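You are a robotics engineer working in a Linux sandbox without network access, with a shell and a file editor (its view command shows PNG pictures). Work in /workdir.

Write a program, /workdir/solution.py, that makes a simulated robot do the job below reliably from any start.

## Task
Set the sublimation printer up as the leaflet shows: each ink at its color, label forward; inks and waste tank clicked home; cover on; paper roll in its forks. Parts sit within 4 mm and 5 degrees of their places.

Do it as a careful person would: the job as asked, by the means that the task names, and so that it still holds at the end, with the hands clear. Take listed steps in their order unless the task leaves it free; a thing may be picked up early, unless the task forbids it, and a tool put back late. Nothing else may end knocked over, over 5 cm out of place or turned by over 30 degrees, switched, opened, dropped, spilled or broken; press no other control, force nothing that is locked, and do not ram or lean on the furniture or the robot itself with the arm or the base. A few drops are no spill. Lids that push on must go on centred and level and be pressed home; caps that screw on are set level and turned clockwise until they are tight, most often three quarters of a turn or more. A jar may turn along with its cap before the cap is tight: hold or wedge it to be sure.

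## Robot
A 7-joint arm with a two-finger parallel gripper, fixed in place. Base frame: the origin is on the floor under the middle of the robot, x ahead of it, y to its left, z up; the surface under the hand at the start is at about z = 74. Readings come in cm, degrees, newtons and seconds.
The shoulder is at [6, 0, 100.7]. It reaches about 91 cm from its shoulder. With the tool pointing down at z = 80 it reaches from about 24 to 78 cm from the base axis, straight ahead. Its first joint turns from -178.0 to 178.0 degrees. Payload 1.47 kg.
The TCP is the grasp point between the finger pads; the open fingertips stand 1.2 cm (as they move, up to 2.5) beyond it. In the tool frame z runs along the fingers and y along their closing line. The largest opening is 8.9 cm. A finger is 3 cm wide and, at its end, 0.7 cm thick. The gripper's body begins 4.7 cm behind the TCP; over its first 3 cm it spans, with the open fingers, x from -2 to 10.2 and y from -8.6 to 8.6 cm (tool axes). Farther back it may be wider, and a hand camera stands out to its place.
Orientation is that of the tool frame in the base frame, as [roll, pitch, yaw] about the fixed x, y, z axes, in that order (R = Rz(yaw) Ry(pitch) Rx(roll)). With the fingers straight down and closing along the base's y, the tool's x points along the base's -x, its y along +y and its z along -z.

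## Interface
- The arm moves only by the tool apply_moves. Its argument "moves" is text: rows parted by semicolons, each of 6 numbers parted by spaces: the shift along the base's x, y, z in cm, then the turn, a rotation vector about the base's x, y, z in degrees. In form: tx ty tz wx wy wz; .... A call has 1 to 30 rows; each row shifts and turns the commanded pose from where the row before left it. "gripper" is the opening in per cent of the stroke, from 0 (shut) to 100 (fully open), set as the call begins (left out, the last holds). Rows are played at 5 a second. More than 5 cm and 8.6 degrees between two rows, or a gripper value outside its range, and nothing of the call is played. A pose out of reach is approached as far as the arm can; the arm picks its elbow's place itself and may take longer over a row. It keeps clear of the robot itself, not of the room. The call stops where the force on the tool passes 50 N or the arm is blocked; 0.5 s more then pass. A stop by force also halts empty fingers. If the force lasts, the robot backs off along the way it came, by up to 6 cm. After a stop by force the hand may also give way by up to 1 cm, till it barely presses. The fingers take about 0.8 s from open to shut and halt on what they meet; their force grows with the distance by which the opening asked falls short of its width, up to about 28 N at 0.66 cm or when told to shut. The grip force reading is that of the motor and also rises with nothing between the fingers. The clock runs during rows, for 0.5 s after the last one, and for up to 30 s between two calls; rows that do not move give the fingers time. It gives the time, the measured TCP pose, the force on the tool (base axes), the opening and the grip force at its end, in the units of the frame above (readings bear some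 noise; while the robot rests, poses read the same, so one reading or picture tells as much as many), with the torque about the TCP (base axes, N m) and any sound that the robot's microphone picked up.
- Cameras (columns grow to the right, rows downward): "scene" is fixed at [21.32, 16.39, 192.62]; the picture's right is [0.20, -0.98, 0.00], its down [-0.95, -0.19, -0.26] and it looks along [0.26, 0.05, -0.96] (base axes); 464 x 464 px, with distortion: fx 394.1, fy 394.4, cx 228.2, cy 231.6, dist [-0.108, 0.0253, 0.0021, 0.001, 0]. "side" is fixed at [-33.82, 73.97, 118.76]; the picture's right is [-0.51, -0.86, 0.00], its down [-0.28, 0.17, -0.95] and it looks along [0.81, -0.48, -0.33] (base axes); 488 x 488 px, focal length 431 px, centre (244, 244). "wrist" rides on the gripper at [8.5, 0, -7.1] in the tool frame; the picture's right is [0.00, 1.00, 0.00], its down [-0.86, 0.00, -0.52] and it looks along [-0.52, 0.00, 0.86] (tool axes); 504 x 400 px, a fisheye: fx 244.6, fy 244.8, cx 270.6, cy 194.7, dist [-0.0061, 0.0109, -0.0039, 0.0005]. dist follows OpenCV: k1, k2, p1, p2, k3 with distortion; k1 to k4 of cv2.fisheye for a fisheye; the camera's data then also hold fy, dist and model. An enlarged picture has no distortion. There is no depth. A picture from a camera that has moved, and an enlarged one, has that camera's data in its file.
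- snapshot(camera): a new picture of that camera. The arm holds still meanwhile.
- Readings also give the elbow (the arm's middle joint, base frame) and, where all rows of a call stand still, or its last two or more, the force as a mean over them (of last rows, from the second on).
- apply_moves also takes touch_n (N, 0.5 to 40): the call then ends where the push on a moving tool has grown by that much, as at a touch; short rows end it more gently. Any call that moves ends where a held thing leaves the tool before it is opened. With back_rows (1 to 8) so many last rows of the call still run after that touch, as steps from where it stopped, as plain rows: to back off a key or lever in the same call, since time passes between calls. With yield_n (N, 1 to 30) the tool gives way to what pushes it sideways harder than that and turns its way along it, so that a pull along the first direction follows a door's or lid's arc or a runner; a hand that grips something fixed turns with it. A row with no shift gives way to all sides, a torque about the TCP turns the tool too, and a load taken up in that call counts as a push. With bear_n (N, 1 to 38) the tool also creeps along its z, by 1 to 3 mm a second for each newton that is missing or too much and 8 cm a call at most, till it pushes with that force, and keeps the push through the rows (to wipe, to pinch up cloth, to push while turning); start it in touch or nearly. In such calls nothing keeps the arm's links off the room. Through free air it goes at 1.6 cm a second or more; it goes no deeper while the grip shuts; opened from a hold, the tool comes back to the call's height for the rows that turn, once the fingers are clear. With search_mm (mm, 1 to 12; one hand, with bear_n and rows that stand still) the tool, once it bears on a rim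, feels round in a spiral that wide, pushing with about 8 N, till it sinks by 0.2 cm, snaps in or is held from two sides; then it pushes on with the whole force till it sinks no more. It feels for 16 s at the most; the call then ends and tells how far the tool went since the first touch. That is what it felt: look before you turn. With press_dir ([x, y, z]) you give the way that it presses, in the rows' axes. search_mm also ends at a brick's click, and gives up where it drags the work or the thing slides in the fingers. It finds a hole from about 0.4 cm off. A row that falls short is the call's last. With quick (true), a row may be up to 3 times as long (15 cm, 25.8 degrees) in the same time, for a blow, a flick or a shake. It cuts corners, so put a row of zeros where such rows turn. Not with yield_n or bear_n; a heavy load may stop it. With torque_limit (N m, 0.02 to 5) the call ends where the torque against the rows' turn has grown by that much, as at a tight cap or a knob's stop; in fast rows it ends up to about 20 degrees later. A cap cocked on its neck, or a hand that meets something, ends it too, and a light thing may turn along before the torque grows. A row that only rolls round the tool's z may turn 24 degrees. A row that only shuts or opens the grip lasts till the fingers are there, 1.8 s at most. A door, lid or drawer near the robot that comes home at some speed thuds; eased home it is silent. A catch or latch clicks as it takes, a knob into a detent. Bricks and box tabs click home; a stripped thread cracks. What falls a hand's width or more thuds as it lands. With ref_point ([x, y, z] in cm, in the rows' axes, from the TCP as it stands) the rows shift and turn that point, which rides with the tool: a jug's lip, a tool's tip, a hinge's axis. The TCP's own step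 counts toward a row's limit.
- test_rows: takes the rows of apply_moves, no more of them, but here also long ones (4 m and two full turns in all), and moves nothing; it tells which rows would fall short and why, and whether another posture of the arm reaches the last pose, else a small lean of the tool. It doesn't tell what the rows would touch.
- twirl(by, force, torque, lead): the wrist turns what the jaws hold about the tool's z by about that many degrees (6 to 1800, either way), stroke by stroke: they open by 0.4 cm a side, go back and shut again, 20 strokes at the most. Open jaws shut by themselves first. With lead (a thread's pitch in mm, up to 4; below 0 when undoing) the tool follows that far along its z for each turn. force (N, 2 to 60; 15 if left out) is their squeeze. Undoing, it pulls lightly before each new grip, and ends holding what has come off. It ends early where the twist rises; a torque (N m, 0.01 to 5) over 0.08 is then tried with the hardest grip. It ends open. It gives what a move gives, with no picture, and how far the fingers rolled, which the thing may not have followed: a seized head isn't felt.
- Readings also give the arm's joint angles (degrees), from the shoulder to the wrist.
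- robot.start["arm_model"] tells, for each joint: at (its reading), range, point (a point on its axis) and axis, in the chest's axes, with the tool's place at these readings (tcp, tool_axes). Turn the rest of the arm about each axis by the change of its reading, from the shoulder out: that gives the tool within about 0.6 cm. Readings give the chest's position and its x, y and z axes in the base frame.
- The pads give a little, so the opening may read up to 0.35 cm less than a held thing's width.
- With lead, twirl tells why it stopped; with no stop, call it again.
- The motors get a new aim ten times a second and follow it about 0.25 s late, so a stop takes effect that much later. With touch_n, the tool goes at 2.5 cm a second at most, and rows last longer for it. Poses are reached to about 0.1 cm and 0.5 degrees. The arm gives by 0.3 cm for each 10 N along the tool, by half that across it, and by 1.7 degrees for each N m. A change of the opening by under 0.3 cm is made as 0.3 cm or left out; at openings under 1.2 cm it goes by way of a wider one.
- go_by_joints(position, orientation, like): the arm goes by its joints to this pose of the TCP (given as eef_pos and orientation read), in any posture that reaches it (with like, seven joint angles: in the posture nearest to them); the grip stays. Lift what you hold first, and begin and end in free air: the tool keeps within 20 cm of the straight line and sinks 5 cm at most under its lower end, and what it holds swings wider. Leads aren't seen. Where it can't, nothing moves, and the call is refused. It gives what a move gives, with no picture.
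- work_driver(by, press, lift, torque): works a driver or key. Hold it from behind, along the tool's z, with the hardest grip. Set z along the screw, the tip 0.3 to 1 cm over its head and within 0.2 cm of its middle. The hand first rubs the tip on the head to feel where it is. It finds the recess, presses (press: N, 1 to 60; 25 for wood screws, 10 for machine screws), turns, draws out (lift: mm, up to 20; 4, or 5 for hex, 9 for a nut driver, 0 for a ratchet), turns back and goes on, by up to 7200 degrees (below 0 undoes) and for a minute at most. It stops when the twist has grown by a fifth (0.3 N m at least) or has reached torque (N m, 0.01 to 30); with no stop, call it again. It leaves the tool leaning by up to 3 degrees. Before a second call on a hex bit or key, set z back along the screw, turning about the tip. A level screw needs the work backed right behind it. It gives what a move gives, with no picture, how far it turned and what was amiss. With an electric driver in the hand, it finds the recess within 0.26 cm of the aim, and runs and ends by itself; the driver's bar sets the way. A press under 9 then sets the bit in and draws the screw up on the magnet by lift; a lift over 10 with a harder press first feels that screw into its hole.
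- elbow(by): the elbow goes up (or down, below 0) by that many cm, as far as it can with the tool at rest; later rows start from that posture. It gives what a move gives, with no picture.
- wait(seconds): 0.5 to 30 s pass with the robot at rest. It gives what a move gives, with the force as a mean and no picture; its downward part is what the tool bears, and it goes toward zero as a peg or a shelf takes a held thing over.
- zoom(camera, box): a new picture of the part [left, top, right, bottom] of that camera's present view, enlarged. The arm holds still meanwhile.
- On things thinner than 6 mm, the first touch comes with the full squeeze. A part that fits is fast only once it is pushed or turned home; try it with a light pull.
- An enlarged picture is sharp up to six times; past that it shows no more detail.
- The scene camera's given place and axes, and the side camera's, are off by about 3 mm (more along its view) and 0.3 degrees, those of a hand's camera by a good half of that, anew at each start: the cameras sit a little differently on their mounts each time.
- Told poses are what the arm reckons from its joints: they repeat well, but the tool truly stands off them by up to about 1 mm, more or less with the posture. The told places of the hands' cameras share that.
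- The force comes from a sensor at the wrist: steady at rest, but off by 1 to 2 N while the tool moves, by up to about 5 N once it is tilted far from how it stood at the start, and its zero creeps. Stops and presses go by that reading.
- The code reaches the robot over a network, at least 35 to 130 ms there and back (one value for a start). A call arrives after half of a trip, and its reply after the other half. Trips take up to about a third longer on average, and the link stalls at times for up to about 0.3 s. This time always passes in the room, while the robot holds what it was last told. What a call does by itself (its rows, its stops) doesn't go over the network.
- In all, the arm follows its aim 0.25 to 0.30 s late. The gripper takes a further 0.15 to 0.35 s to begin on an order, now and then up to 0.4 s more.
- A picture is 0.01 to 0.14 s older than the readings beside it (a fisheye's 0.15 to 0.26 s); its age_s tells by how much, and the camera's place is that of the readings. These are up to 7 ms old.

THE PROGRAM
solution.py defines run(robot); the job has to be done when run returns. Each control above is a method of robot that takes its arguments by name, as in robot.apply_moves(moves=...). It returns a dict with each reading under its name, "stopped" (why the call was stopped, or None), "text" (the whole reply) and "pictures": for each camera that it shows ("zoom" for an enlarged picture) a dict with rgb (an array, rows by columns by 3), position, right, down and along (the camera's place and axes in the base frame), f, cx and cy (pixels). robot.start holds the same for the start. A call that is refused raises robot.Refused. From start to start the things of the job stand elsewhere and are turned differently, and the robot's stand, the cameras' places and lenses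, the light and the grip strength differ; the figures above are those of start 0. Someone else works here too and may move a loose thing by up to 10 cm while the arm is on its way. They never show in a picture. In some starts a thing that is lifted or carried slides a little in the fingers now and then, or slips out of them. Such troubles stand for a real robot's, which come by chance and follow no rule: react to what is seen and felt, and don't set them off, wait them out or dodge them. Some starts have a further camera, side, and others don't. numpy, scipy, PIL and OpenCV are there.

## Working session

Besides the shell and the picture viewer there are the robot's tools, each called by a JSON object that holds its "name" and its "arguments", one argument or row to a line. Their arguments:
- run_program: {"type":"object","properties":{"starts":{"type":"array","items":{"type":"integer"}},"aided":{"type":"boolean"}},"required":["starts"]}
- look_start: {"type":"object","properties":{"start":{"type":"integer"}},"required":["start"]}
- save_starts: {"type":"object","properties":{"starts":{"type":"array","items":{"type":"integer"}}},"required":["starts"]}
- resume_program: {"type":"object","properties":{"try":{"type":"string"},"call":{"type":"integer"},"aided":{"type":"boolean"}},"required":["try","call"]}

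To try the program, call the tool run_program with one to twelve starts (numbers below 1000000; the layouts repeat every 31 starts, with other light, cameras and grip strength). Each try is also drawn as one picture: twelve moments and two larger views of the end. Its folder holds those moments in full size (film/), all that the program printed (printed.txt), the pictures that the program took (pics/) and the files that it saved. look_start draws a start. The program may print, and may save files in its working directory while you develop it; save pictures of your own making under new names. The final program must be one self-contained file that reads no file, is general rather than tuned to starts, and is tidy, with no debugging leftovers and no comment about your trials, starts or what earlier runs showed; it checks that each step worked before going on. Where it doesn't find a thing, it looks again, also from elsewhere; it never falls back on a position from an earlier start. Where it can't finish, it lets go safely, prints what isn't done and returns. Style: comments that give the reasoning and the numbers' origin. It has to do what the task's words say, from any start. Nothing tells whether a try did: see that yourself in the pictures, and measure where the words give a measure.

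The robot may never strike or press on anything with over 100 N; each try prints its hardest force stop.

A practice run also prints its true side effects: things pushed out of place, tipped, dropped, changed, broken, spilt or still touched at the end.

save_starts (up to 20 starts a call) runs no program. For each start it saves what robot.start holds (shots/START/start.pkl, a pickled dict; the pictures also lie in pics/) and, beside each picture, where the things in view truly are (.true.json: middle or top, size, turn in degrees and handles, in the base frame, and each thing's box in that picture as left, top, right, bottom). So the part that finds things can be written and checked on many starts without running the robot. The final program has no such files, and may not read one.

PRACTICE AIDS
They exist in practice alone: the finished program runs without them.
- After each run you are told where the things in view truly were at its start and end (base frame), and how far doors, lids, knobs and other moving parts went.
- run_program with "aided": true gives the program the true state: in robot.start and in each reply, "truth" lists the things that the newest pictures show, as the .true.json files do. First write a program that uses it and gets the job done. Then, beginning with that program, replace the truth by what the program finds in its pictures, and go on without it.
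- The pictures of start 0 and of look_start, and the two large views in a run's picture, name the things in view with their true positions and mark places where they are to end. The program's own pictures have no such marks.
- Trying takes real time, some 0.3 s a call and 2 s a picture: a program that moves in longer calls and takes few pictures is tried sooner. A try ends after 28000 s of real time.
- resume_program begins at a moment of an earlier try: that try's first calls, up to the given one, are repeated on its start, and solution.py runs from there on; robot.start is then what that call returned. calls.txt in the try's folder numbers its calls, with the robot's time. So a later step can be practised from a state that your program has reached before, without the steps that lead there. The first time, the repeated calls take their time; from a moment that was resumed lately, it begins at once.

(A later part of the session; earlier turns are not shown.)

{"name": "run_program", "arguments": {
  "starts": [11,25,12,14,16,17,18,19,20,21,22,8]
}}

```text
start 11: the program ran to its end; ended at 721 s after 432 calls; force stops 0; side effects: none; picture: runs/020_start11/film.png
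truly, at the start (base frame, cm): ink bay cover middle [38.5, 52.7, 76.9], turned -45.0 degrees; transfer paper roll middle [81.3, 6.3, 77.7], turned 47.0 degrees; waste ink tank middle [59.6, -1.5, 76.9], turned -62.0 degrees; black ink cartridge middle [18.4, 37.8, 75.1], turned -69.0 degrees; cyan ink cartridge middle [34.7, 38.6, 75.1], turned 65.0 degrees; magenta ink cartridge middle [37.0, 21.1, 75.1], turned 36.0 degrees; yellow ink cartridge middle [26.1, 47.0, 75.1], turned -10.0 degrees; sublimation printer middle [58.2, 24.3, 81.8], turned -45.0 degrees
truly, at the end (base frame, cm): ink bay cover middle [48.0, 27.2, 87.7], turned -45.0 degrees; transfer paper roll middle [63.3, 29.4, 88.2], turned 135.0 degrees; waste ink tank middle [63.4, 11.8, 84.4], turned -45.0 degrees; black ink cartridge middle [44.8, 30.3, 85.0], turned -45.0 degrees; cyan ink cartridge middle [46.9, 28.2, 85.0], turned -45.0 degrees; magenta ink cartridge middle [49.0, 26.1, 85.0], turned -45.0 degrees; yellow ink cartridge middle [51.1, 24.0, 85.0], turned -46.0 degrees
cyan ink: it isn't in the fingers
The printer is set up.

start 25: the program did not end by itself; ended at 327 s after 207 calls; force stops 0; side effects: pr magenta is still touched; picture: runs/020_start25/film.png
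truly, at the start (base frame, cm): ink bay cover middle [58.9, 34.8, 76.9], turned 133.0 degrees; transfer paper roll middle [48.5, -43.0, 77.7], turned -18.0 degrees; waste ink tank middle [48.8, -28.8, 76.9], turned 104.0 degrees; black ink cartridge middle [43.8, 31.5, 75.1], turned -156.0 degrees; cyan ink cartridge middle [39.9, 20.7, 75.1], turned -130.0 degrees; magenta ink cartridge middle [67.3, 21.6, 75.1], turned 130.0 degrees; yellow ink cartridge middle [70.0, -6.3, 75.1], turned -159.0 degrees; sublimation printer middle [53.3, -4.0, 81.8], turned -90.0 degrees
truly, at the end (base frame, cm): ink bay cover middle [58.9, 34.8, 76.9], turned 133.0 degrees; transfer paper roll middle [48.5, -43.0, 77.7], turned -18.0 degrees; waste ink tank middle [48.8, -28.8, 76.9], turned 104.0 degrees; black ink cartridge middle [48.1, 9.8, 85.0], turned -90.0 degrees; cyan ink cartridge middle [48.1, 6.8, 85.1], turned -90.0 degrees; magenta ink cartridge middle [59.1, -4.0, 87.4], turned 19.0 degrees; yellow ink cartridge middle [70.0, -6.3, 75.1], turned -159.0 degrees; sublimation printer middle [53.3, -4.0, 81.8], turned -90.0 degrees; leaflet middle [86.9, -3.1, 97.3], turned -88.0 degrees; roll cradle middle [48.5, -43.0, 75.1], turned -108.0 degrees
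cyan ink: the hand met something on its way down

start 12: the program did not end by itself; ended at 64 s after 31 calls; force stops 0; side effects: none; picture: runs/020_start12/film.png
truly, at the start (base frame, cm): ink bay cover middle [36.0, 55.5, 76.9], turned -26.0 degrees; transfer paper roll middle [78.8, -5.0, 76.8], turned -128.0 degrees; waste ink tank middle [70.0, 14.7, 76.9], turned 14.0 degrees; black ink cartridge middle [27.7, 48.8, 75.1], turned 131.0 degrees; cyan ink cartridge middle [20.1, 28.9, 75.1], turned 149.0 degrees; magenta ink cartridge middle [9.7, 46.0, 75.1], turned 141.0 degrees; yellow ink cartridge middle [21.1, 42.4, 75.1], turned 12.0 degrees
truly, at the end (base frame, cm): ink bay cover middle [36.0, 55.5, 76.9], turned -26.0 degrees; transfer paper roll middle [78.8, -5.0, 76.8], turned -128.0 degrees; waste ink tank middle [70.0, 14.7, 76.9], turned 14.0 degrees; black ink cartridge middle [27.7, 48.8, 75.1], turned 131.0 degrees; cyan ink cartridge middle [20.1, 28.9, 75.1], turned 149.0 degrees; magenta ink cartridge middle [9.7, 46.0, 75.1], turned 141.0 degrees; yellow ink cartridge middle [21.1, 42.4, 75.1], turned 12.0 degrees; sublimation printer middle [47.6, 27.8, 81.8], turned -45.0 degrees; leaflet middle [71.2, 51.4, 97.3], turned -45.0 degrees; small photo panel middle [-1.4, 76.7, 75.8], turned -44.0 degrees

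start 14: the program did not end by itself; ended at 64 s after 30 calls; force stops 0; side effects: none; picture: runs/020_start14/film.png
truly, at the start (base frame, cm): ink bay cover middle [43.3, 61.4, 76.9], turned -138.0 degrees; transfer paper roll middle [87.2, 6.7, 77.7], turned 63.0 degrees; waste ink tank middle [56.8, 1.6, 76.9], turned -119.0 degrees; black ink cartridge middle [46.9, 49.3, 75.1], turned 161.0 degrees; cyan ink cartridge middle [33.9, 21.4, 75.1], turned -20.0 degrees; magenta ink cartridge middle [20.4, 34.5, 75.1], turned 24.0 degrees; yellow ink cartridge middle [37.7, 40.4, 75.1], turned -81.0 degrees; sublimation printer middle [58.2, 24.3, 81.8], turned -45.0 degrees
truly, at the end (base frame, cm): ink bay cover middle [43.3, 61.4, 76.9], turned -138.0 degrees; transfer paper roll middle [87.2, 6.7, 77.7], turned 63.0 degrees; waste ink tank middle [56.8, 1.6, 76.9], turned -119.0 degrees; black ink cartridge middle [46.9, 49.3, 75.1], turned 161.0 degrees; cyan ink cartridge middle [33.9, 21.4, 75.1], turned -20.0 degrees; magenta ink cartridge middle [20.4, 34.5, 75.1], turned 24.0 degrees; yellow ink cartridge middle [37.7, 40.4, 75.1], turned -81.0 degrees; sublimation printer middle [58.2, 24.3, 81.8], turned -45.0 degrees; small photo panel middle [9.2, 73.2, 75.8], turned -44.0 degrees

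start 16: the program did not end by itself; ended at 54 s after 29 calls; force stops 0; side effects: none; picture: runs/020_start16/film.png
truly, at the start (base frame, cm): ink bay cover middle [29.2, 65.4, 76.9], turned -84.0 degrees; transfer paper roll middle [66.9, 23.1, 77.7], turned 42.0 degrees; waste ink tank middle [42.2, 16.8, 76.9], turned 29.0 degrees; black ink cartridge middle [21.1, 48.8, 75.1], turned 33.0 degrees; cyan ink cartridge middle [16.7, 59.0, 75.1], turned 38.0 degrees; magenta ink cartridge middle [21.4, 36.5, 75.1], turned 124.0 degrees; yellow ink cartridge middle [7.8, 54.2, 75.1], turned 25.0 degrees; sublimation printer middle [44.0, 38.4, 81.8], turned -45.0 degrees
truly, at the end (base frame, cm): ink bay cover middle [29.2, 65.4, 76.9], turned -84.0 degrees; transfer paper roll middle [66.9, 23.1, 77.7], turned 42.0 degrees; waste ink tank middle [42.2, 16.8, 76.9], turned 29.0 degrees; black ink cartridge middle [21.1, 48.8, 75.1], turned 33.0 degrees; cyan ink cartridge middle [16.7, 59.0, 75.1], turned 38.0 degrees; magenta ink cartridge middle [21.4, 36.5, 75.1], turned 124.0 degrees; yellow ink cartridge middle [7.8, 54.2, 75.1], turned 25.0 degrees; sublimation printer middle [44.0, 38.4, 81.8], turned -45.0 degrees; small photo panel middle [-4.9, 87.3, 75.8], turned -44.0 degrees

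start 17: the program ran to its end; ended at 1023 s after 640 calls; force stops 0; side effects: none; picture: runs/020_start17/film.png
truly, at the start (base frame, cm): ink bay cover middle [64.5, 23.6, 76.9], turned 113.0 degrees; transfer paper roll middle [48.4, -45.0, 77.7], turned 7.0 degrees; waste ink tank middle [50.2, -29.7, 76.9], turned 69.0 degrees; black ink cartridge middle [30.7, 12.0, 75.1], turned -10.0 degrees; cyan ink cartridge middle [46.7, 34.8, 75.1], turned 71.0 degrees; magenta ink cartridge middle [38.4, 31.7, 75.1], turned 83.0 degrees; yellow ink cartridge middle [51.9, 24.1, 75.1], turned -130.0 degrees; sublimation printer middle [48.3, -4.0, 81.8], turned -90.0 degrees
truly, at the end (base frame, cm): ink bay cover middle [43.1, 5.3, 87.7], turned 90.0 degrees; transfer paper roll middle [55.5, -4.0, 88.2], turned 90.0 degrees; waste ink tank middle [43.1, -16.5, 84.4], turned 90.0 degrees; black ink cartridge middle [43.1, 9.8, 85.0], turned -90.0 degrees; cyan ink cartridge middle [43.1, 6.8, 85.0], turned -90.0 degrees; magenta ink cartridge middle [43.1, 3.8, 85.0], turned -90.0 degrees; yellow ink cartridge middle [43.1, 0.8, 85.0], turned -90.0 degrees
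yellow ink: the held thing left the tool; the commanded pose is now the measured one
cover: it doesn't go in
cover: stopped in row 28: the held thing left the tool; the commanded pose is now the measured one
cover: the hand met something
cover: stopped in row 6: the held thing left the tool; the commanded pose is now the measured one
The printer is set up.

start 18: the program ran to its end; ended at 700 s after 425 calls; force stops 0; side effects: none; picture: runs/020_start18/film.png
truly, at the start (base frame, cm): ink bay cover middle [25.8, 63.7, 76.9], turned -5.0 degrees; transfer paper roll middle [77.1, 19.4, 77.7], turned 54.0 degrees; waste ink tank middle [56.4, 18.0, 76.9], turned 32.0 degrees; black ink cartridge middle [23.8, 34.0, 75.1], turned -72.0 degrees; cyan ink cartridge middle [20.0, 50.0, 75.1], turned -101.0 degrees; magenta ink cartridge middle [5.2, 48.1, 75.1], turned 82.0 degrees; yellow ink cartridge middle [9.6, 57.7, 75.1], turned -8.0 degrees; sublimation printer middle [44.0, 38.4, 81.8], turned -45.0 degrees
truly, at the end (base frame, cm): ink bay cover middle [33.8, 41.2, 87.7], turned -45.0 degrees; transfer paper roll middle [49.2, 43.5, 88.2], turned 135.0 degrees; waste ink tank middle [49.2, 25.9, 84.4], turned 135.0 degrees; black ink cartridge middle [30.6, 44.5, 85.0], turned -45.0 degrees; cyan ink cartridge middle [32.7, 42.3, 85.0], turned -45.0 degrees; magenta ink cartridge middle [34.8, 40.2, 85.1], turned -45.0 degrees; yellow ink cartridge middle [37.0, 38.1, 85.0], turned -46.0 degrees
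The printer is set up.

start 19: the program ran to its end; ended at 900 s after 553 calls; force stops 0; side effects: none; picture: runs/020_start19/film.png
truly, at the start (base frame, cm): ink bay cover middle [71.7, 29.1, 76.9], turned 110.0 degrees; transfer paper roll middle [59.3, -40.7, 77.7], turned 9.0 degrees; waste ink tank middle [68.4, -29.3, 76.9], turned -123.0 degrees; black ink cartridge middle [65.8, 18.1, 75.1], turned -150.0 degrees; cyan ink cartridge middle [39.0, -7.5, 75.1], turned -175.0 degrees; magenta ink cartridge middle [40.2, 2.8, 75.1], turned -70.0 degrees; yellow ink cartridge middle [59.9, 27.1, 75.1], turned -135.0 degrees; sublimation printer middle [58.3, -4.0, 81.8], turned -90.0 degrees
truly, at the end (base frame, cm): ink bay cover middle [53.0, 5.3, 87.7], turned 90.0 degrees; transfer paper roll middle [65.5, -3.9, 88.2], turned 90.0 degrees; waste ink tank middle [53.1, -16.5, 84.4], turned -90.0 degrees; black ink cartridge middle [53.1, 9.8, 85.0], turned -90.0 degrees; cyan ink cartridge middle [53.1, 6.8, 85.0], turned -90.0 degrees; magenta ink cartridge middle [53.1, 3.8, 85.1], turned -90.0 degrees; yellow ink cartridge middle [53.1, 0.8, 85.0], turned -90.0 degrees
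yellow ink: it doesn't go in
The printer is set up.

start 20: the program ran to its end; ended at 792 s after 467 calls; force stops 0; side effects: none; picture: runs/020_start20/film.png
truly, at the start (base frame, cm): ink bay cover middle [42.3, 48.0, 76.9], turned -101.0 degrees; transfer paper roll middle [89.7, 1.8, 77.7], turned 18.0 degrees; waste ink tank middle [66.4, -2.0, 76.9], turned 28.0 degrees; black ink cartridge middle [26.1, 45.3, 75.1], turned -125.0 degrees; cyan ink cartridge middle [46.2, 0.5, 75.1], turned 126.0 degrees; magenta ink cartridge middle [19.9, 34.8, 75.1], turned -87.0 degrees; yellow ink cartridge middle [30.4, 20.5, 75.1], turned -74.0 degrees; sublimation printer middle [54.7, 20.7, 81.8], turned -45.0 degrees
truly, at the end (base frame, cm): ink bay cover middle [44.5, 23.7, 87.7], turned -45.0 degrees; transfer paper roll middle [59.7, 25.9, 88.2], turned 135.0 degrees; waste ink tank middle [59.8, 8.2, 84.4], turned -45.0 degrees; black ink cartridge middle [41.2, 26.8, 85.0], turned -45.0 degrees; cyan ink cartridge middle [43.3, 24.7, 85.0], turned -45.0 degrees; magenta ink cartridge middle [45.5, 22.6, 85.0], turned -45.0 degrees; yellow ink cartridge middle [47.6, 20.4, 85.0], turned -45.0 degrees
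waste tank: stopped in row 4: the held thing left the tool; the commanded pose is now the measured one
The printer is set up.

start 21: the program ran to its end; ended at 719 s after 436 calls; force stops 0; side effects: none; picture: runs/020_start21/film.png
truly, at the start (base frame, cm): ink bay cover middle [29.5, 64.4, 76.9], turned 37.0 degrees; transfer paper roll middle [65.9, 8.1, 77.7], turned 53.0 degrees; waste ink tank middle [74.3, 26.8, 76.9], turned 137.0 degrees; black ink cartridge middle [15.7, 48.2, 75.1], turned -33.0 degrees; cyan ink cartridge middle [17.3, 66.6, 75.1], turned 130.0 degrees; magenta ink cartridge middle [5.2, 53.4, 75.1], turned 78.0 degrees; yellow ink cartridge middle [23.9, 31.8, 75.1], turned -122.0 degrees; sublimation printer middle [44.0, 38.4, 81.8], turned -45.0 degrees; roll cradle middle [65.9, 8.1, 75.1], turned -37.0 degrees
truly, at the end (base frame, cm): ink bay cover middle [33.9, 41.2, 87.7], turned -45.0 degrees; transfer paper roll middle [49.2, 43.5, 88.2], turned 135.0 degrees; waste ink tank middle [49.2, 25.9, 84.4], turned 135.0 degrees; black ink cartridge middle [30.6, 44.5, 85.0], turned -46.0 degrees; cyan ink cartridge middle [32.7, 42.4, 85.0], turned -45.0 degrees; magenta ink cartridge middle [34.9, 40.2, 85.0], turned -45.0 degrees; yellow ink cartridge middle [37.0, 38.1, 85.0], turned -45.0 degrees
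The printer is set up.

start 22: the program ran to its end; ended at 781 s after 425 calls; force stops 0; side effects: none; picture: runs/020_start22/film.png
truly, at the start (base frame, cm): ink bay cover middle [63.5, 33.6, 76.9], turned -92.0 degrees; transfer paper roll middle [54.5, -31.4, 77.7], turned 17.0 degrees; waste ink tank middle [75.9, -13.5, 76.9], turned -53.0 degrees; black ink cartridge middle [73.1, 40.1, 75.1], turned 74.0 degrees; cyan ink cartridge middle [52.3, 41.8, 75.1], turned -19.0 degrees; magenta ink cartridge middle [45.9, 31.6, 75.1], turned -147.0 degrees; yellow ink cartridge middle [43.2, 42.5, 75.1], turned 73.0 degrees; sublimation printer middle [58.3, 6.0, 81.8], turned -90.0 degrees
truly, at the end (base frame, cm): ink bay cover middle [53.1, 15.3, 87.7], turned -90.0 degrees; transfer paper roll middle [65.6, 6.0, 88.2], turned 90.0 degrees; waste ink tank middle [53.1, -6.5, 84.4], turned -90.0 degrees; black ink cartridge middle [53.1, 19.8, 85.0], turned -90.0 degrees; cyan ink cartridge middle [53.1, 16.8, 85.0], turned -90.0 degrees; magenta ink cartridge middle [53.1, 13.8, 85.0], turned -90.0 degrees; yellow ink cartridge middle [53.1, 10.8, 85.0], turned -90.0 degrees
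The printer is set up.

start 8: the program ran to its end; ended at 844 s after 503 calls; force stops 0; side effects: none; picture: runs/020_start8/film.png
truly, at the start (base frame, cm): ink bay cover middle [46.8, 59.2, 76.9], turned -28.0 degrees; transfer paper roll middle [89.6, 7.2, 77.7], turned 63.0 degrees; waste ink tank middle [67.2, 1.4, 76.9], turned 59.0 degrees; black ink cartridge middle [29.2, 36.6, 75.1], turned -53.0 degrees; cyan ink cartridge middle [25.4, 49.1, 75.1], turned 161.0 degrees; magenta ink cartridge middle [37.1, 52.6, 75.1], turned 116.0 degrees; yellow ink cartridge middle [42.2, 23.1, 75.1], turned -2.0 degrees; sublimation printer middle [58.2, 31.3, 81.8], turned -45.0 degrees
truly, at the end (base frame, cm): ink bay cover middle [47.8, 34.3, 87.7], turned -45.0 degrees; transfer paper roll middle [63.2, 36.5, 88.2], turned 135.0 degrees; waste ink tank middle [63.4, 18.8, 84.4], turned 135.0 degrees; black ink cartridge middle [44.7, 37.4, 85.0], turned -45.0 degrees; cyan ink cartridge middle [46.9, 35.3, 85.0], turned -45.0 degrees; magenta ink cartridge middle [49.0, 33.2, 85.0], turned -45.0 degrees; yellow ink cartridge middle [51.1, 31.0, 85.0], turned -45.0 degrees
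cover: it doesn't go in
The printer is set up.
```

```bash
cd /workdir; for s in 25 12 14 16; do echo "-- $s"; tail -3 runs/020_start$s/printed.txt; tail -2 runs/020_start$s/log.txt | cut -c1-150; tail -1 runs/020_start$s/calls.txt; done; free -m; cat /sys/fs/cgroup/memory.max /sys/fs/cgroup/memory.events /sys/fs/cgroup/memory.peak 2>/dev/null; grep -h "cpu " runs/020*/log.txt; df -h /workdir | tail -1
```

```text
-- 25
cyan ink: the hand met something on its way down
[315]   match magenta ink v32 level 0.91 [-3.01  7.67 11.79  0.87 -0.5   0.  ]
[315]   match magenta ink v32 loose 0.91 [-3.01  7.66 11.8   0.87 -0.5  -0.  ]
207 326.7 s apply_moves
-- 12
[64]   label True x up
[64] TAKE black ink
31 64.3 s zoom
-- 14
[64]   label True x up
[64] TAKE black ink
30 63.6 s zoom
-- 16
[25]   survey cradle [27.07  5.35 -0.02  0.04 -0.24 87.23]
[25] ADVANCE black ink
29 54.2 s zoom
               total        used        free      shared  buff/cache   available
Mem:            3984         264        3813          13          62        3720
Swap:              0           0           0
[721] cpu 166
[1023] cpu 208
[700] cpu 148
[900] cpu 175
[792] cpu 163
[719] cpu 148
[781] cpu 153
[844] cpu 153
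/dev/vda        252G  3.3G   78G   5% /
```

```bash
cd /workdir && ls && wc -l src/* && free -m && ls tries | tail -30
```

```text
__pycache__
pics
runs
shots
solution.py
src
start0
tools
  122 src/10_geometry.py
  139 src/20_arm.py
  103 src/30_shapes.py
  269 src/40_vision.py
  161 src/50_things.py
  211 src/60_robot.py
  210 src/70_plans.py
  338 src/80_scene.py
  243 src/90_job.py
 1796 total
               total        used        free      shared  buff/cache   available
Mem:            3984         265        3812          13          62        3719
Swap:              0           0           0ls: cannot access 'tries': No such file or directory
```

```bash
cd /workdir && cat src/10_geometry.py src/20_arm.py src/30_shapes.py
```

```text
import copy
import functools
import itertools
from types import SimpleNamespace

import cv2
import numpy as np
from scipy.spatial import ConvexHull
from scipy.spatial.transform import Rotation

# ----------------------------------------------------------------------------
# Geometry. Lengths are cm, angles degrees, poses 4 x 4 matrices.
# ----------------------------------------------------------------------------

X, Y, Z = np.eye(3)


def pose(rotation=None, position=(0, 0, 0)):
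    m = np.eye(4)
    m[:3, 3] = position
    if rotation is not None:
        m[:3, :3] = rotation
    return m


def shift(x, y=None, z=None):
    return pose(None, x if y is None else (x, y, z))


def turn(axis, degrees):
    return pose(cv2.Rodrigues(np.radians(degrees) * np.asarray(axis, float))[0])


def nudge(v):
    """The pose of a shift v[:3] and a rotation vector v[3:]."""
    return shift(v[:3]) @ turn(v[3:], 1.0)


def inverse(m):
    return pose(m[:3, :3].T, -m[:3, :3].T @ m[:3, 3])


def apply(m, points):
    """Points through one pose, or through each of a stack of poses."""
    points = np.asarray(points, float)
    if m.ndim == 2:
        return points @ m[:3, :3].T + m[:3, 3]
    return points @ m[:, :3, :3].transpose(0, 2, 1) + m[:, None, :3, 3]


def difference(a, b):
    """The shift and the rotation vector, in outer axes, that take pose a to pose b."""
    rotation = Rotation.from_matrix(b[:3, :3] @ a[:3, :3].T).as_rotvec(degrees=True)
    return np.r_[b[:3, 3] - a[:3, 3], rotation]


def length(v):
    return np.linalg.norm(v, axis=-1)


def unit(v):
    v = np.asarray(v, float)
    return v / np.maximum(length(v), 1e-9)[..., None]


def axes_from(z, y):
    """The rotation whose z is given and whose y comes nearest to the given one."""
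    z = unit(z)
    x = unit(np.cross(y, z))
    return np.c_[x, np.cross(z, x), z]


def grid(*values):
    return np.array(list(itertools.product(*values)), float)


class Box:
    """A box given by its ranges along the axes of a frame."""

    def __init__(self, xs, ys, zs, frame=np.eye(4)):
        ranges = np.sort(np.array([xs, ys, zs], float), axis=1)
        self.half = (ranges[:, 1] - ranges[:, 0]) / 2
        self.frame = frame @ shift(ranges.mean(axis=1))

    def at(self, frame, grown=0.0):
        return Box(*[(-h, h) for h in self.half + grown], frame @ self.frame)

    def surface(self, spacing):
        """Points on all faces, corners included."""
        points = grid(*[np.linspace(-h, h, int(np.ceil(2 * h / spacing)) + 1) for h in self.half])
        return apply(self.frame, points[(np.abs(points) > self.half - 1e-6).any(axis=1)])

    def distance(self, points):
        """Signed distance of points from the box."""
        out = np.abs(apply(inverse(self.frame), points)) - self.half
        return length(np.maximum(out, 0)) + np.minimum(out.max(axis=-1), 0)

    def hides(self, eye, points):
        """Whether the box stands between the eye and each point."""
        local = inverse(self.frame)
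        start = apply(local, eye)
        ray = apply(local, points) - start
        ray = np.where(np.abs(ray) < 1e-9, 1e-9, ray)
        a, b = (-self.half - start) / ray, (self.half - start) / ray
        enter, leave = np.minimum(a, b).max(axis=-1), np.maximum(a, b).min(axis=-1)
        return (enter < leave) & (enter < 1) & (leave > 0)


def gaps(points, radii, boxes):
    """For each set of balls (sets, balls, 3), its smallest gap to any of the boxes."""
    least = np.full(len(points), 99.0)
    if not len(points):
        return least
    middle = points.mean(axis=1)
    reach = (length(points - middle[:, None]) + radii).max(axis=1)
    for box in boxes:
        near = box.distance(middle) - reach < np.minimum(least, 6.0)
        if near.any():
            least[near] = np.minimum(least[near], (box.distance(points[near]) - radii).min(axis=1))
    return least


# ----------------------------------------------------------------------------
# The hand's shape and the arm's kinematics.
# ----------------------------------------------------------------------------

FULL_OPENING = 8.89


def fingertip(opening):
    """How far the fingertips stand beyond the TCP.

    The fingers ride on links 5.5 cm long, which gives the data sheet's 1.2 cm
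    when open and 2.5 cm at most.
    """
    return np.sqrt(5.5 ** 2 - (opening / 2 - 0.9) ** 2) - 3.0


def hand_boxes(opening):
    """The hand in the tool frame, measured from pictures of it: fingers first, then the rest."""
    tip, inner = fingertip(opening), opening / 2
    boxes = []
    for s in (1, -1):
        boxes += [Box((-1.6, 1.6), (s * inner, s * (inner + 0.7)), (tip - 4.0, tip)),
                  Box((-0.9, 0.9), (s * inner, s * (inner + 1.35)), (tip - 4.0, tip - 0.8))]
    for s in (1, -1):
        boxes += [Box((-1.5, 1.5), (s * (inner - 0.1), s * (inner + 1.7)), (-5.0, tip - 4.0)),
                  Box((-0.7, 0.7), (s * inner, s * (inner + 3.0)), (-8.5, tip - 4.7)),
                  Box((-0.7, 0.7), (s * inner, s * (5.6 + 0.34 * opening)), (-8.5, tip - 6.0))]
    return boxes + [Box((-2.3, 2.3), (-5, 5), (-8, -4.7)), Box((-3.1, 3.1), (-5, 5), (-11.5, -8)),
                    Box((-3.7, 3.7), (-4.6, 4.6), (-15, -11.5)), Box((-5.6, -3), (-2, 2), (-12.2, -7.8))]


def hand_balls(opening, spacing=2.1):
    """The hand as balls (centres, radii): its boxes' surfaces, the camera on its stalk, the flange."""
    points = np.vstack([box.surface(spacing) for box in hand_boxes(opening)])
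    balls = np.array([[9.2, 0, -8.2, 1.9], [7.0, 0, -9.9, 1.0], [5.0, 0, -11.3, 1.2], [0, -4.7, -16.6, 1.4],
                      [0, 0, -16.5, 4.2], [0, 0, -20, 4.6], [0, 0, -24, 4.8], [0, 0, -27, 4.8]])
    return np.vstack([points, balls[:, :3]]), np.r_[np.zeros(len(points)), balls[:, 3]]


def hand_gaps(tools, openings, obstacles, needed):
    """The hand's gap to the obstacles at each tool pose; once it is under needed it isn't refined."""
    least = np.full(len(tools), 99.0)
    for spacing, count in ((99, 32), (99, None), (2.1, None)):  # the fingers' corners, all corners, all over
        for opening in openings:
            centres, radii = hand_balls(opening, spacing)
            left = least >= needed
            least[left] = np.minimum(least[left], gaps(apply(tools[left], centres[:count]), radii[:count], obstacles))
    return least


def tool_pose(reading):
    rotation = Rotation.from_euler("xyz", reading["orientation"], degrees=True).as_matrix()
    return pose(rotation, reading["eef_pos"])


class Arm:
    """Forward and inverse kinematics for many postures at once, from the robot's own arm model."""

    LINK_RADII = np.array([7.0, 8.0, 7.0, 7.0, 7.0, 7.5, 5.0])

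    def __init__(self, start):
        model = start["arm_model"]
        chest = pose(np.array(start["chest axes"]).T, start["chest position"])
        self.zero = np.array(model["at"], float)
        self.points = apply(chest, model["point"])
        self.axes = unit(np.array(model["axis"]) @ chest[:3, :3].T)
        self.tool = tool_pose(start)
        self.shoulder = self.points[1]
        # Room is left at each joint's ends for the small moves that follow a plan.
        self.limits = np.array(model["range"], float) + [7, -7]
        self.limits[3, 0] = 33  # the elbow is straight at 23 degrees
        self.limits[4], self.limits[5, 0] = (-140, 140), 6  # the wrist is never turned inside out

    def forward(self, q):
        """Tool poses, and a point and the axis of each joint, for postures q (n, 7)."""
        q = np.atleast_2d(q)
        frame = np.tile(np.eye(4), (len(q), 1, 1))
        points, axes = np.empty((2, len(q), 7, 3))
        for i, (point, axis) in enumerate(zip(self.points, self.axes)):
            points[:, i] = frame[:, :3, :3] @ point + frame[:, :3, 3]
            axes[:, i] = frame[:, :3, :3] @ axis
            k = np.cross(np.eye(3), axis)
            angle = np.radians(q[:, i] - self.zero[i])[:, None, None]
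            joint = np.tile(np.eye(4), (len(q), 1, 1))
            joint[:, :3, :3] += np.sin(angle) * k + (1 - np.cos(angle)) * (k @ k)
            joint[:, :3, 3] = point - joint[:, :3, :3] @ point
            frame = frame @ joint
        return frame @ self.tool, points, axes

    def links(self, points):
        """Centres of the balls that stand for the upper arm, the elbow, the forearm and the wrist."""
        shoulder, elbow, wrist, flange = points[:, 1], points[:, 3], points[:, 5], points[:, 6]
        forearm = [elbow + t * (wrist - elbow) for t in (0, 0.25, 0.5, 0.75, 1)]
        return np.stack([(shoulder + elbow) / 2] + forearm + [flange], axis=1)

    def strain(self, q):
        """A cost for nearing joint limits, swinging the elbow out sideways, and folding the hand in."""
        room = np.minimum(q - self.limits[:, 0], self.limits[:, 1] - q)
        return ((np.maximum(1 - room / 22, 0) ** 2).sum(axis=-1) + (q[..., 2] / 70) ** 2
                + (np.maximum(q[..., 3] - 130, 0) / 25) ** 2)

    def reach(self, goals, q, rounds=30, relax=True):
        """Damped least squares from postures q to the goals; gives postures and which got there."""
        q = np.array(q, float)
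        for step in range(rounds):
            tool, points, axes = self.forward(q)
            spin = Rotation.from_matrix(goals[:, :3, :3] @ tool[:, :3, :3].transpose(0, 2, 1)).as_rotvec()
            error = np.c_[(goals[:, :3, 3] - tool[:, :3, 3]) / 30, spin]  # 30 cm count as one radian
            jac = np.concatenate([np.cross(axes, tool[:, None, :3, 3] - points) / 30, axes], axis=2)
            low, high = q - self.limits[:, 0], self.limits[:, 1] - q
            mobility = np.where(np.minimum(low, high) < 0.5, 0.03, 1.0)[:, :, None]
            wish = np.zeros_like(q)
            if relax and step < rounds - 6:
                wish = np.radians(0.4 * (np.maximum(22 - low, 0) - np.maximum(22 - high, 0)))
                wish[:, 2] -= np.radians(0.08 * q[:, 2])
            rest = error - np.einsum("nj,njk->nk", wish, jac)
            gram = jac.transpose(0, 2, 1) @ (mobility * jac) + 3e-4 * np.eye(6)
            move = np.degrees(wish + (mobility * jac @ np.linalg.solve(gram, rest[:, :, None]))[:, :, 0])
            move *= 25 / np.maximum(np.abs(move).max(axis=1, keepdims=True), 25)
            q = np.clip(q + move, self.limits[:, 0], self.limits[:, 1])
        return q, length(error) < 0.003

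    def postures(self, goals):
        """Elbow-up postures for each goal, from seeds all round the wrist: (goal's index, posture)."""
        goals = np.asarray(goals)
        wrist = goals[:, :3, 3] - 24.7 * goals[:, :3, 2] - self.shoulder  # 24.7 cm: TCP to the wrist's plane
        index = np.repeat(np.flatnonzero(length(wrist) < 72.5), 9)  # 64.9 cm of arm and 7.6 of wrist offset
        if not len(index):
            return index, np.zeros((0, 7))
        q = np.tile([0.0, 15, 0, 90, 0, 80, 0], (len(index), 1))
        q[:, 0] = np.degrees(np.arctan2(wrist[index, 1], wrist[index, 0]))
        q[:, [4, 6]] = np.tile(grid((-70, 0, 70), (-125, 0, 125)), (len(index) // 9, 1))
        q, reached = self.reach(goals[index], q)
        reached &= (self.forward(q)[1][:, 3, 2] > self.shoulder[2] - 6) & (np.abs(q[:, 2]) < 100)
        index, q = index[reached], q[reached]
        _, first = np.unique(np.c_[index, np.round(q[:, [4, 6]] / 40)], axis=0, return_index=True)
        return index[first], q[first]


# ----------------------------------------------------------------------------
# Shapes as the cameras see them.
# ----------------------------------------------------------------------------


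class Solid:
    """A convex body: the hull of some corners, swollen by a rounding radius."""

    def __init__(self, corners, rounding=0.0, clear=False, buried=False):
        self.corners = np.array(corners, float)
        self.rounding = rounding
        self.clear = clear  # hides nothing
        self.buried = buried  # its lowest face lies on another solid
        self.planes = np.unique(ConvexHull(self.corners).equations.round(5) + 0.0, axis=0)

    def edges(self):
        """Rows of: both ends, the normals of both faces, the rounding, and whether it shows as a crease."""
        on = np.abs(self.corners @ self.planes[:, :3].T + self.planes[:, 3]) < 1e-3
        for i, j in zip(*np.nonzero(np.triu(on.T.astype(int) @ on >= 2, 1))):
            ends = self.corners[on[:, i] & on[:, j]][:2]
            a, b = self.planes[i, :3], self.planes[j, :3]
            if not (self.buried and min(a[2], b[2]) < -0.99):
                yield ends[0], ends[1], a, b, self.rounding, a @ b < 0.5 and not (self.rounding or self.clear)

    def hides(self, eye, points):
        """Whether the body, but for a thin skin, stands between the eye and each point."""
        height = self.planes[:, :3] @ eye + self.planes[:, 3] - 0.5 * self.rounding + 0.03
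        rate = (points - eye) @ self.planes[:, :3].T
        cross = -height / np.where(np.abs(rate) < 1e-9, 1e-9, rate)
        enter = np.where(rate < 0, cross, 0).max(axis=1)
        return enter < np.minimum(np.where(rate < 0, 1, cross).min(axis=1), 1)


def block(x, y, z0, z1, rounding=0.0, chamfer=0.0, **kind):
    """A solid of half widths x and y, from height z0 to z1, its foot chamfered."""
    x, y, z1 = x - rounding, y - rounding, z1 - rounding
    corners = grid((-x, x), (-y, y), (z0 + chamfer, z1))
    if chamfer:
        corners = np.vstack([corners, grid((chamfer - x, x - chamfer), (chamfer - y, y - chamfer), [z0])])
    return Solid(corners, rounding, **kind)


def drum(x0, x1, radius):
    """A cylinder along x."""
    angles = np.arange(28) * 2 * np.pi / 28
    return Solid([(x, radius * np.cos(a), radius * np.sin(a)) for x in (x0, x1) for a in angles])


def outline(x0, x1, y0, y1, z, sides=(0, 1, 2, 3)):
    """The edges of a level rectangle (front, right, back, left), as rows like a solid's."""
    corners = np.array([(x0, y0, z), (x1, y0, z), (x1, y1, z), (x0, y1, z), (x0, y0, z)], float)
    return [(corners[i], corners[i + 1], Z, Z, 0.0, True) for i in sides]


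def spots(points, normal=(0, 0, 0)):
    """Rows of a point and the way its surface faces; with no normal it counts from all sides."""
    return np.c_[points, np.tile(normal, (len(points), 1))]


def skin(x, y, z0, z1):
    """Spots on the sides and the top of a block, a little in from its edges."""
    xs, ys, zs = (np.linspace(a + 0.4, b - 0.4, 3) if b - a > 1.9 else [(a + b) / 2]
                  for a, b in ((-x, x), (-y, y), (z0, z1)))
    return np.vstack([spots(grid(xs, ys, [z1]), Z)] + [spots(grid([s * x], ys, zs), s * X) for s in (1, -1)]
                     + [spots(grid(xs, [s * y], zs), s * Y) for s in (1, -1)])


class Look:
    """What tells a thing by colour: spots where that must show, spots where it must not, and the
    middle and width of the coloured patch."""

    def __init__(self, colour, marked, plain, middle, size):
        self.colour, self.marked, self.plain = colour, marked, plain
        self.middle, self.size = np.array(middle, float), size


class Shape:
    """Points along a thing's edges, and spots where it is blank: grey or white, with no edge near."""

    def __init__(self, solids, blank, lines=(), spacing=0.45):
        self.solids = [solid for solid in solids if not solid.clear]
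        self.blank = blank
        rows = []
        for a, b, *faces in [edge for solid in solids for edge in solid.edges()] + list(lines):
            count = int(np.clip(length(b - a) / spacing + 0.3, 0, 22))
            rows += [(a + (b - a) * (k + 0.75) / (count + 0.5), unit(b - a), *faces) for k in range(count)]
        self.points, self.along, self.face_a, self.face_b, self.rounding, self.crease = map(np.array, zip(*rows))

    def seen_from(self, eye):
        """The edge points that show from an eye in the shape's own frame, and their directions."""
        sight = unit(eye - self.points)
        a, b = (self.face_a * sight).sum(axis=1), (self.face_b * sight).sum(axis=1)
        # A crease counts only if both faces show well; else it merges with the outline next to it.
        shows = (a * b < 0) | (self.crease & (np.minimum(a, b) > 0.12))
        outward = unit(np.cross(self.along, sight))
        outward *= np.sign((outward * (self.face_a + self.face_b)).sum(axis=1))[:, None]
        points, along = (self.points + outward * self.rounding[:, None])[shows], self.along[shows]
        for solid in self.solids:
            free = ~solid.hides(eye, points)
            points, along = points[free], along[free]
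        return points, along
```

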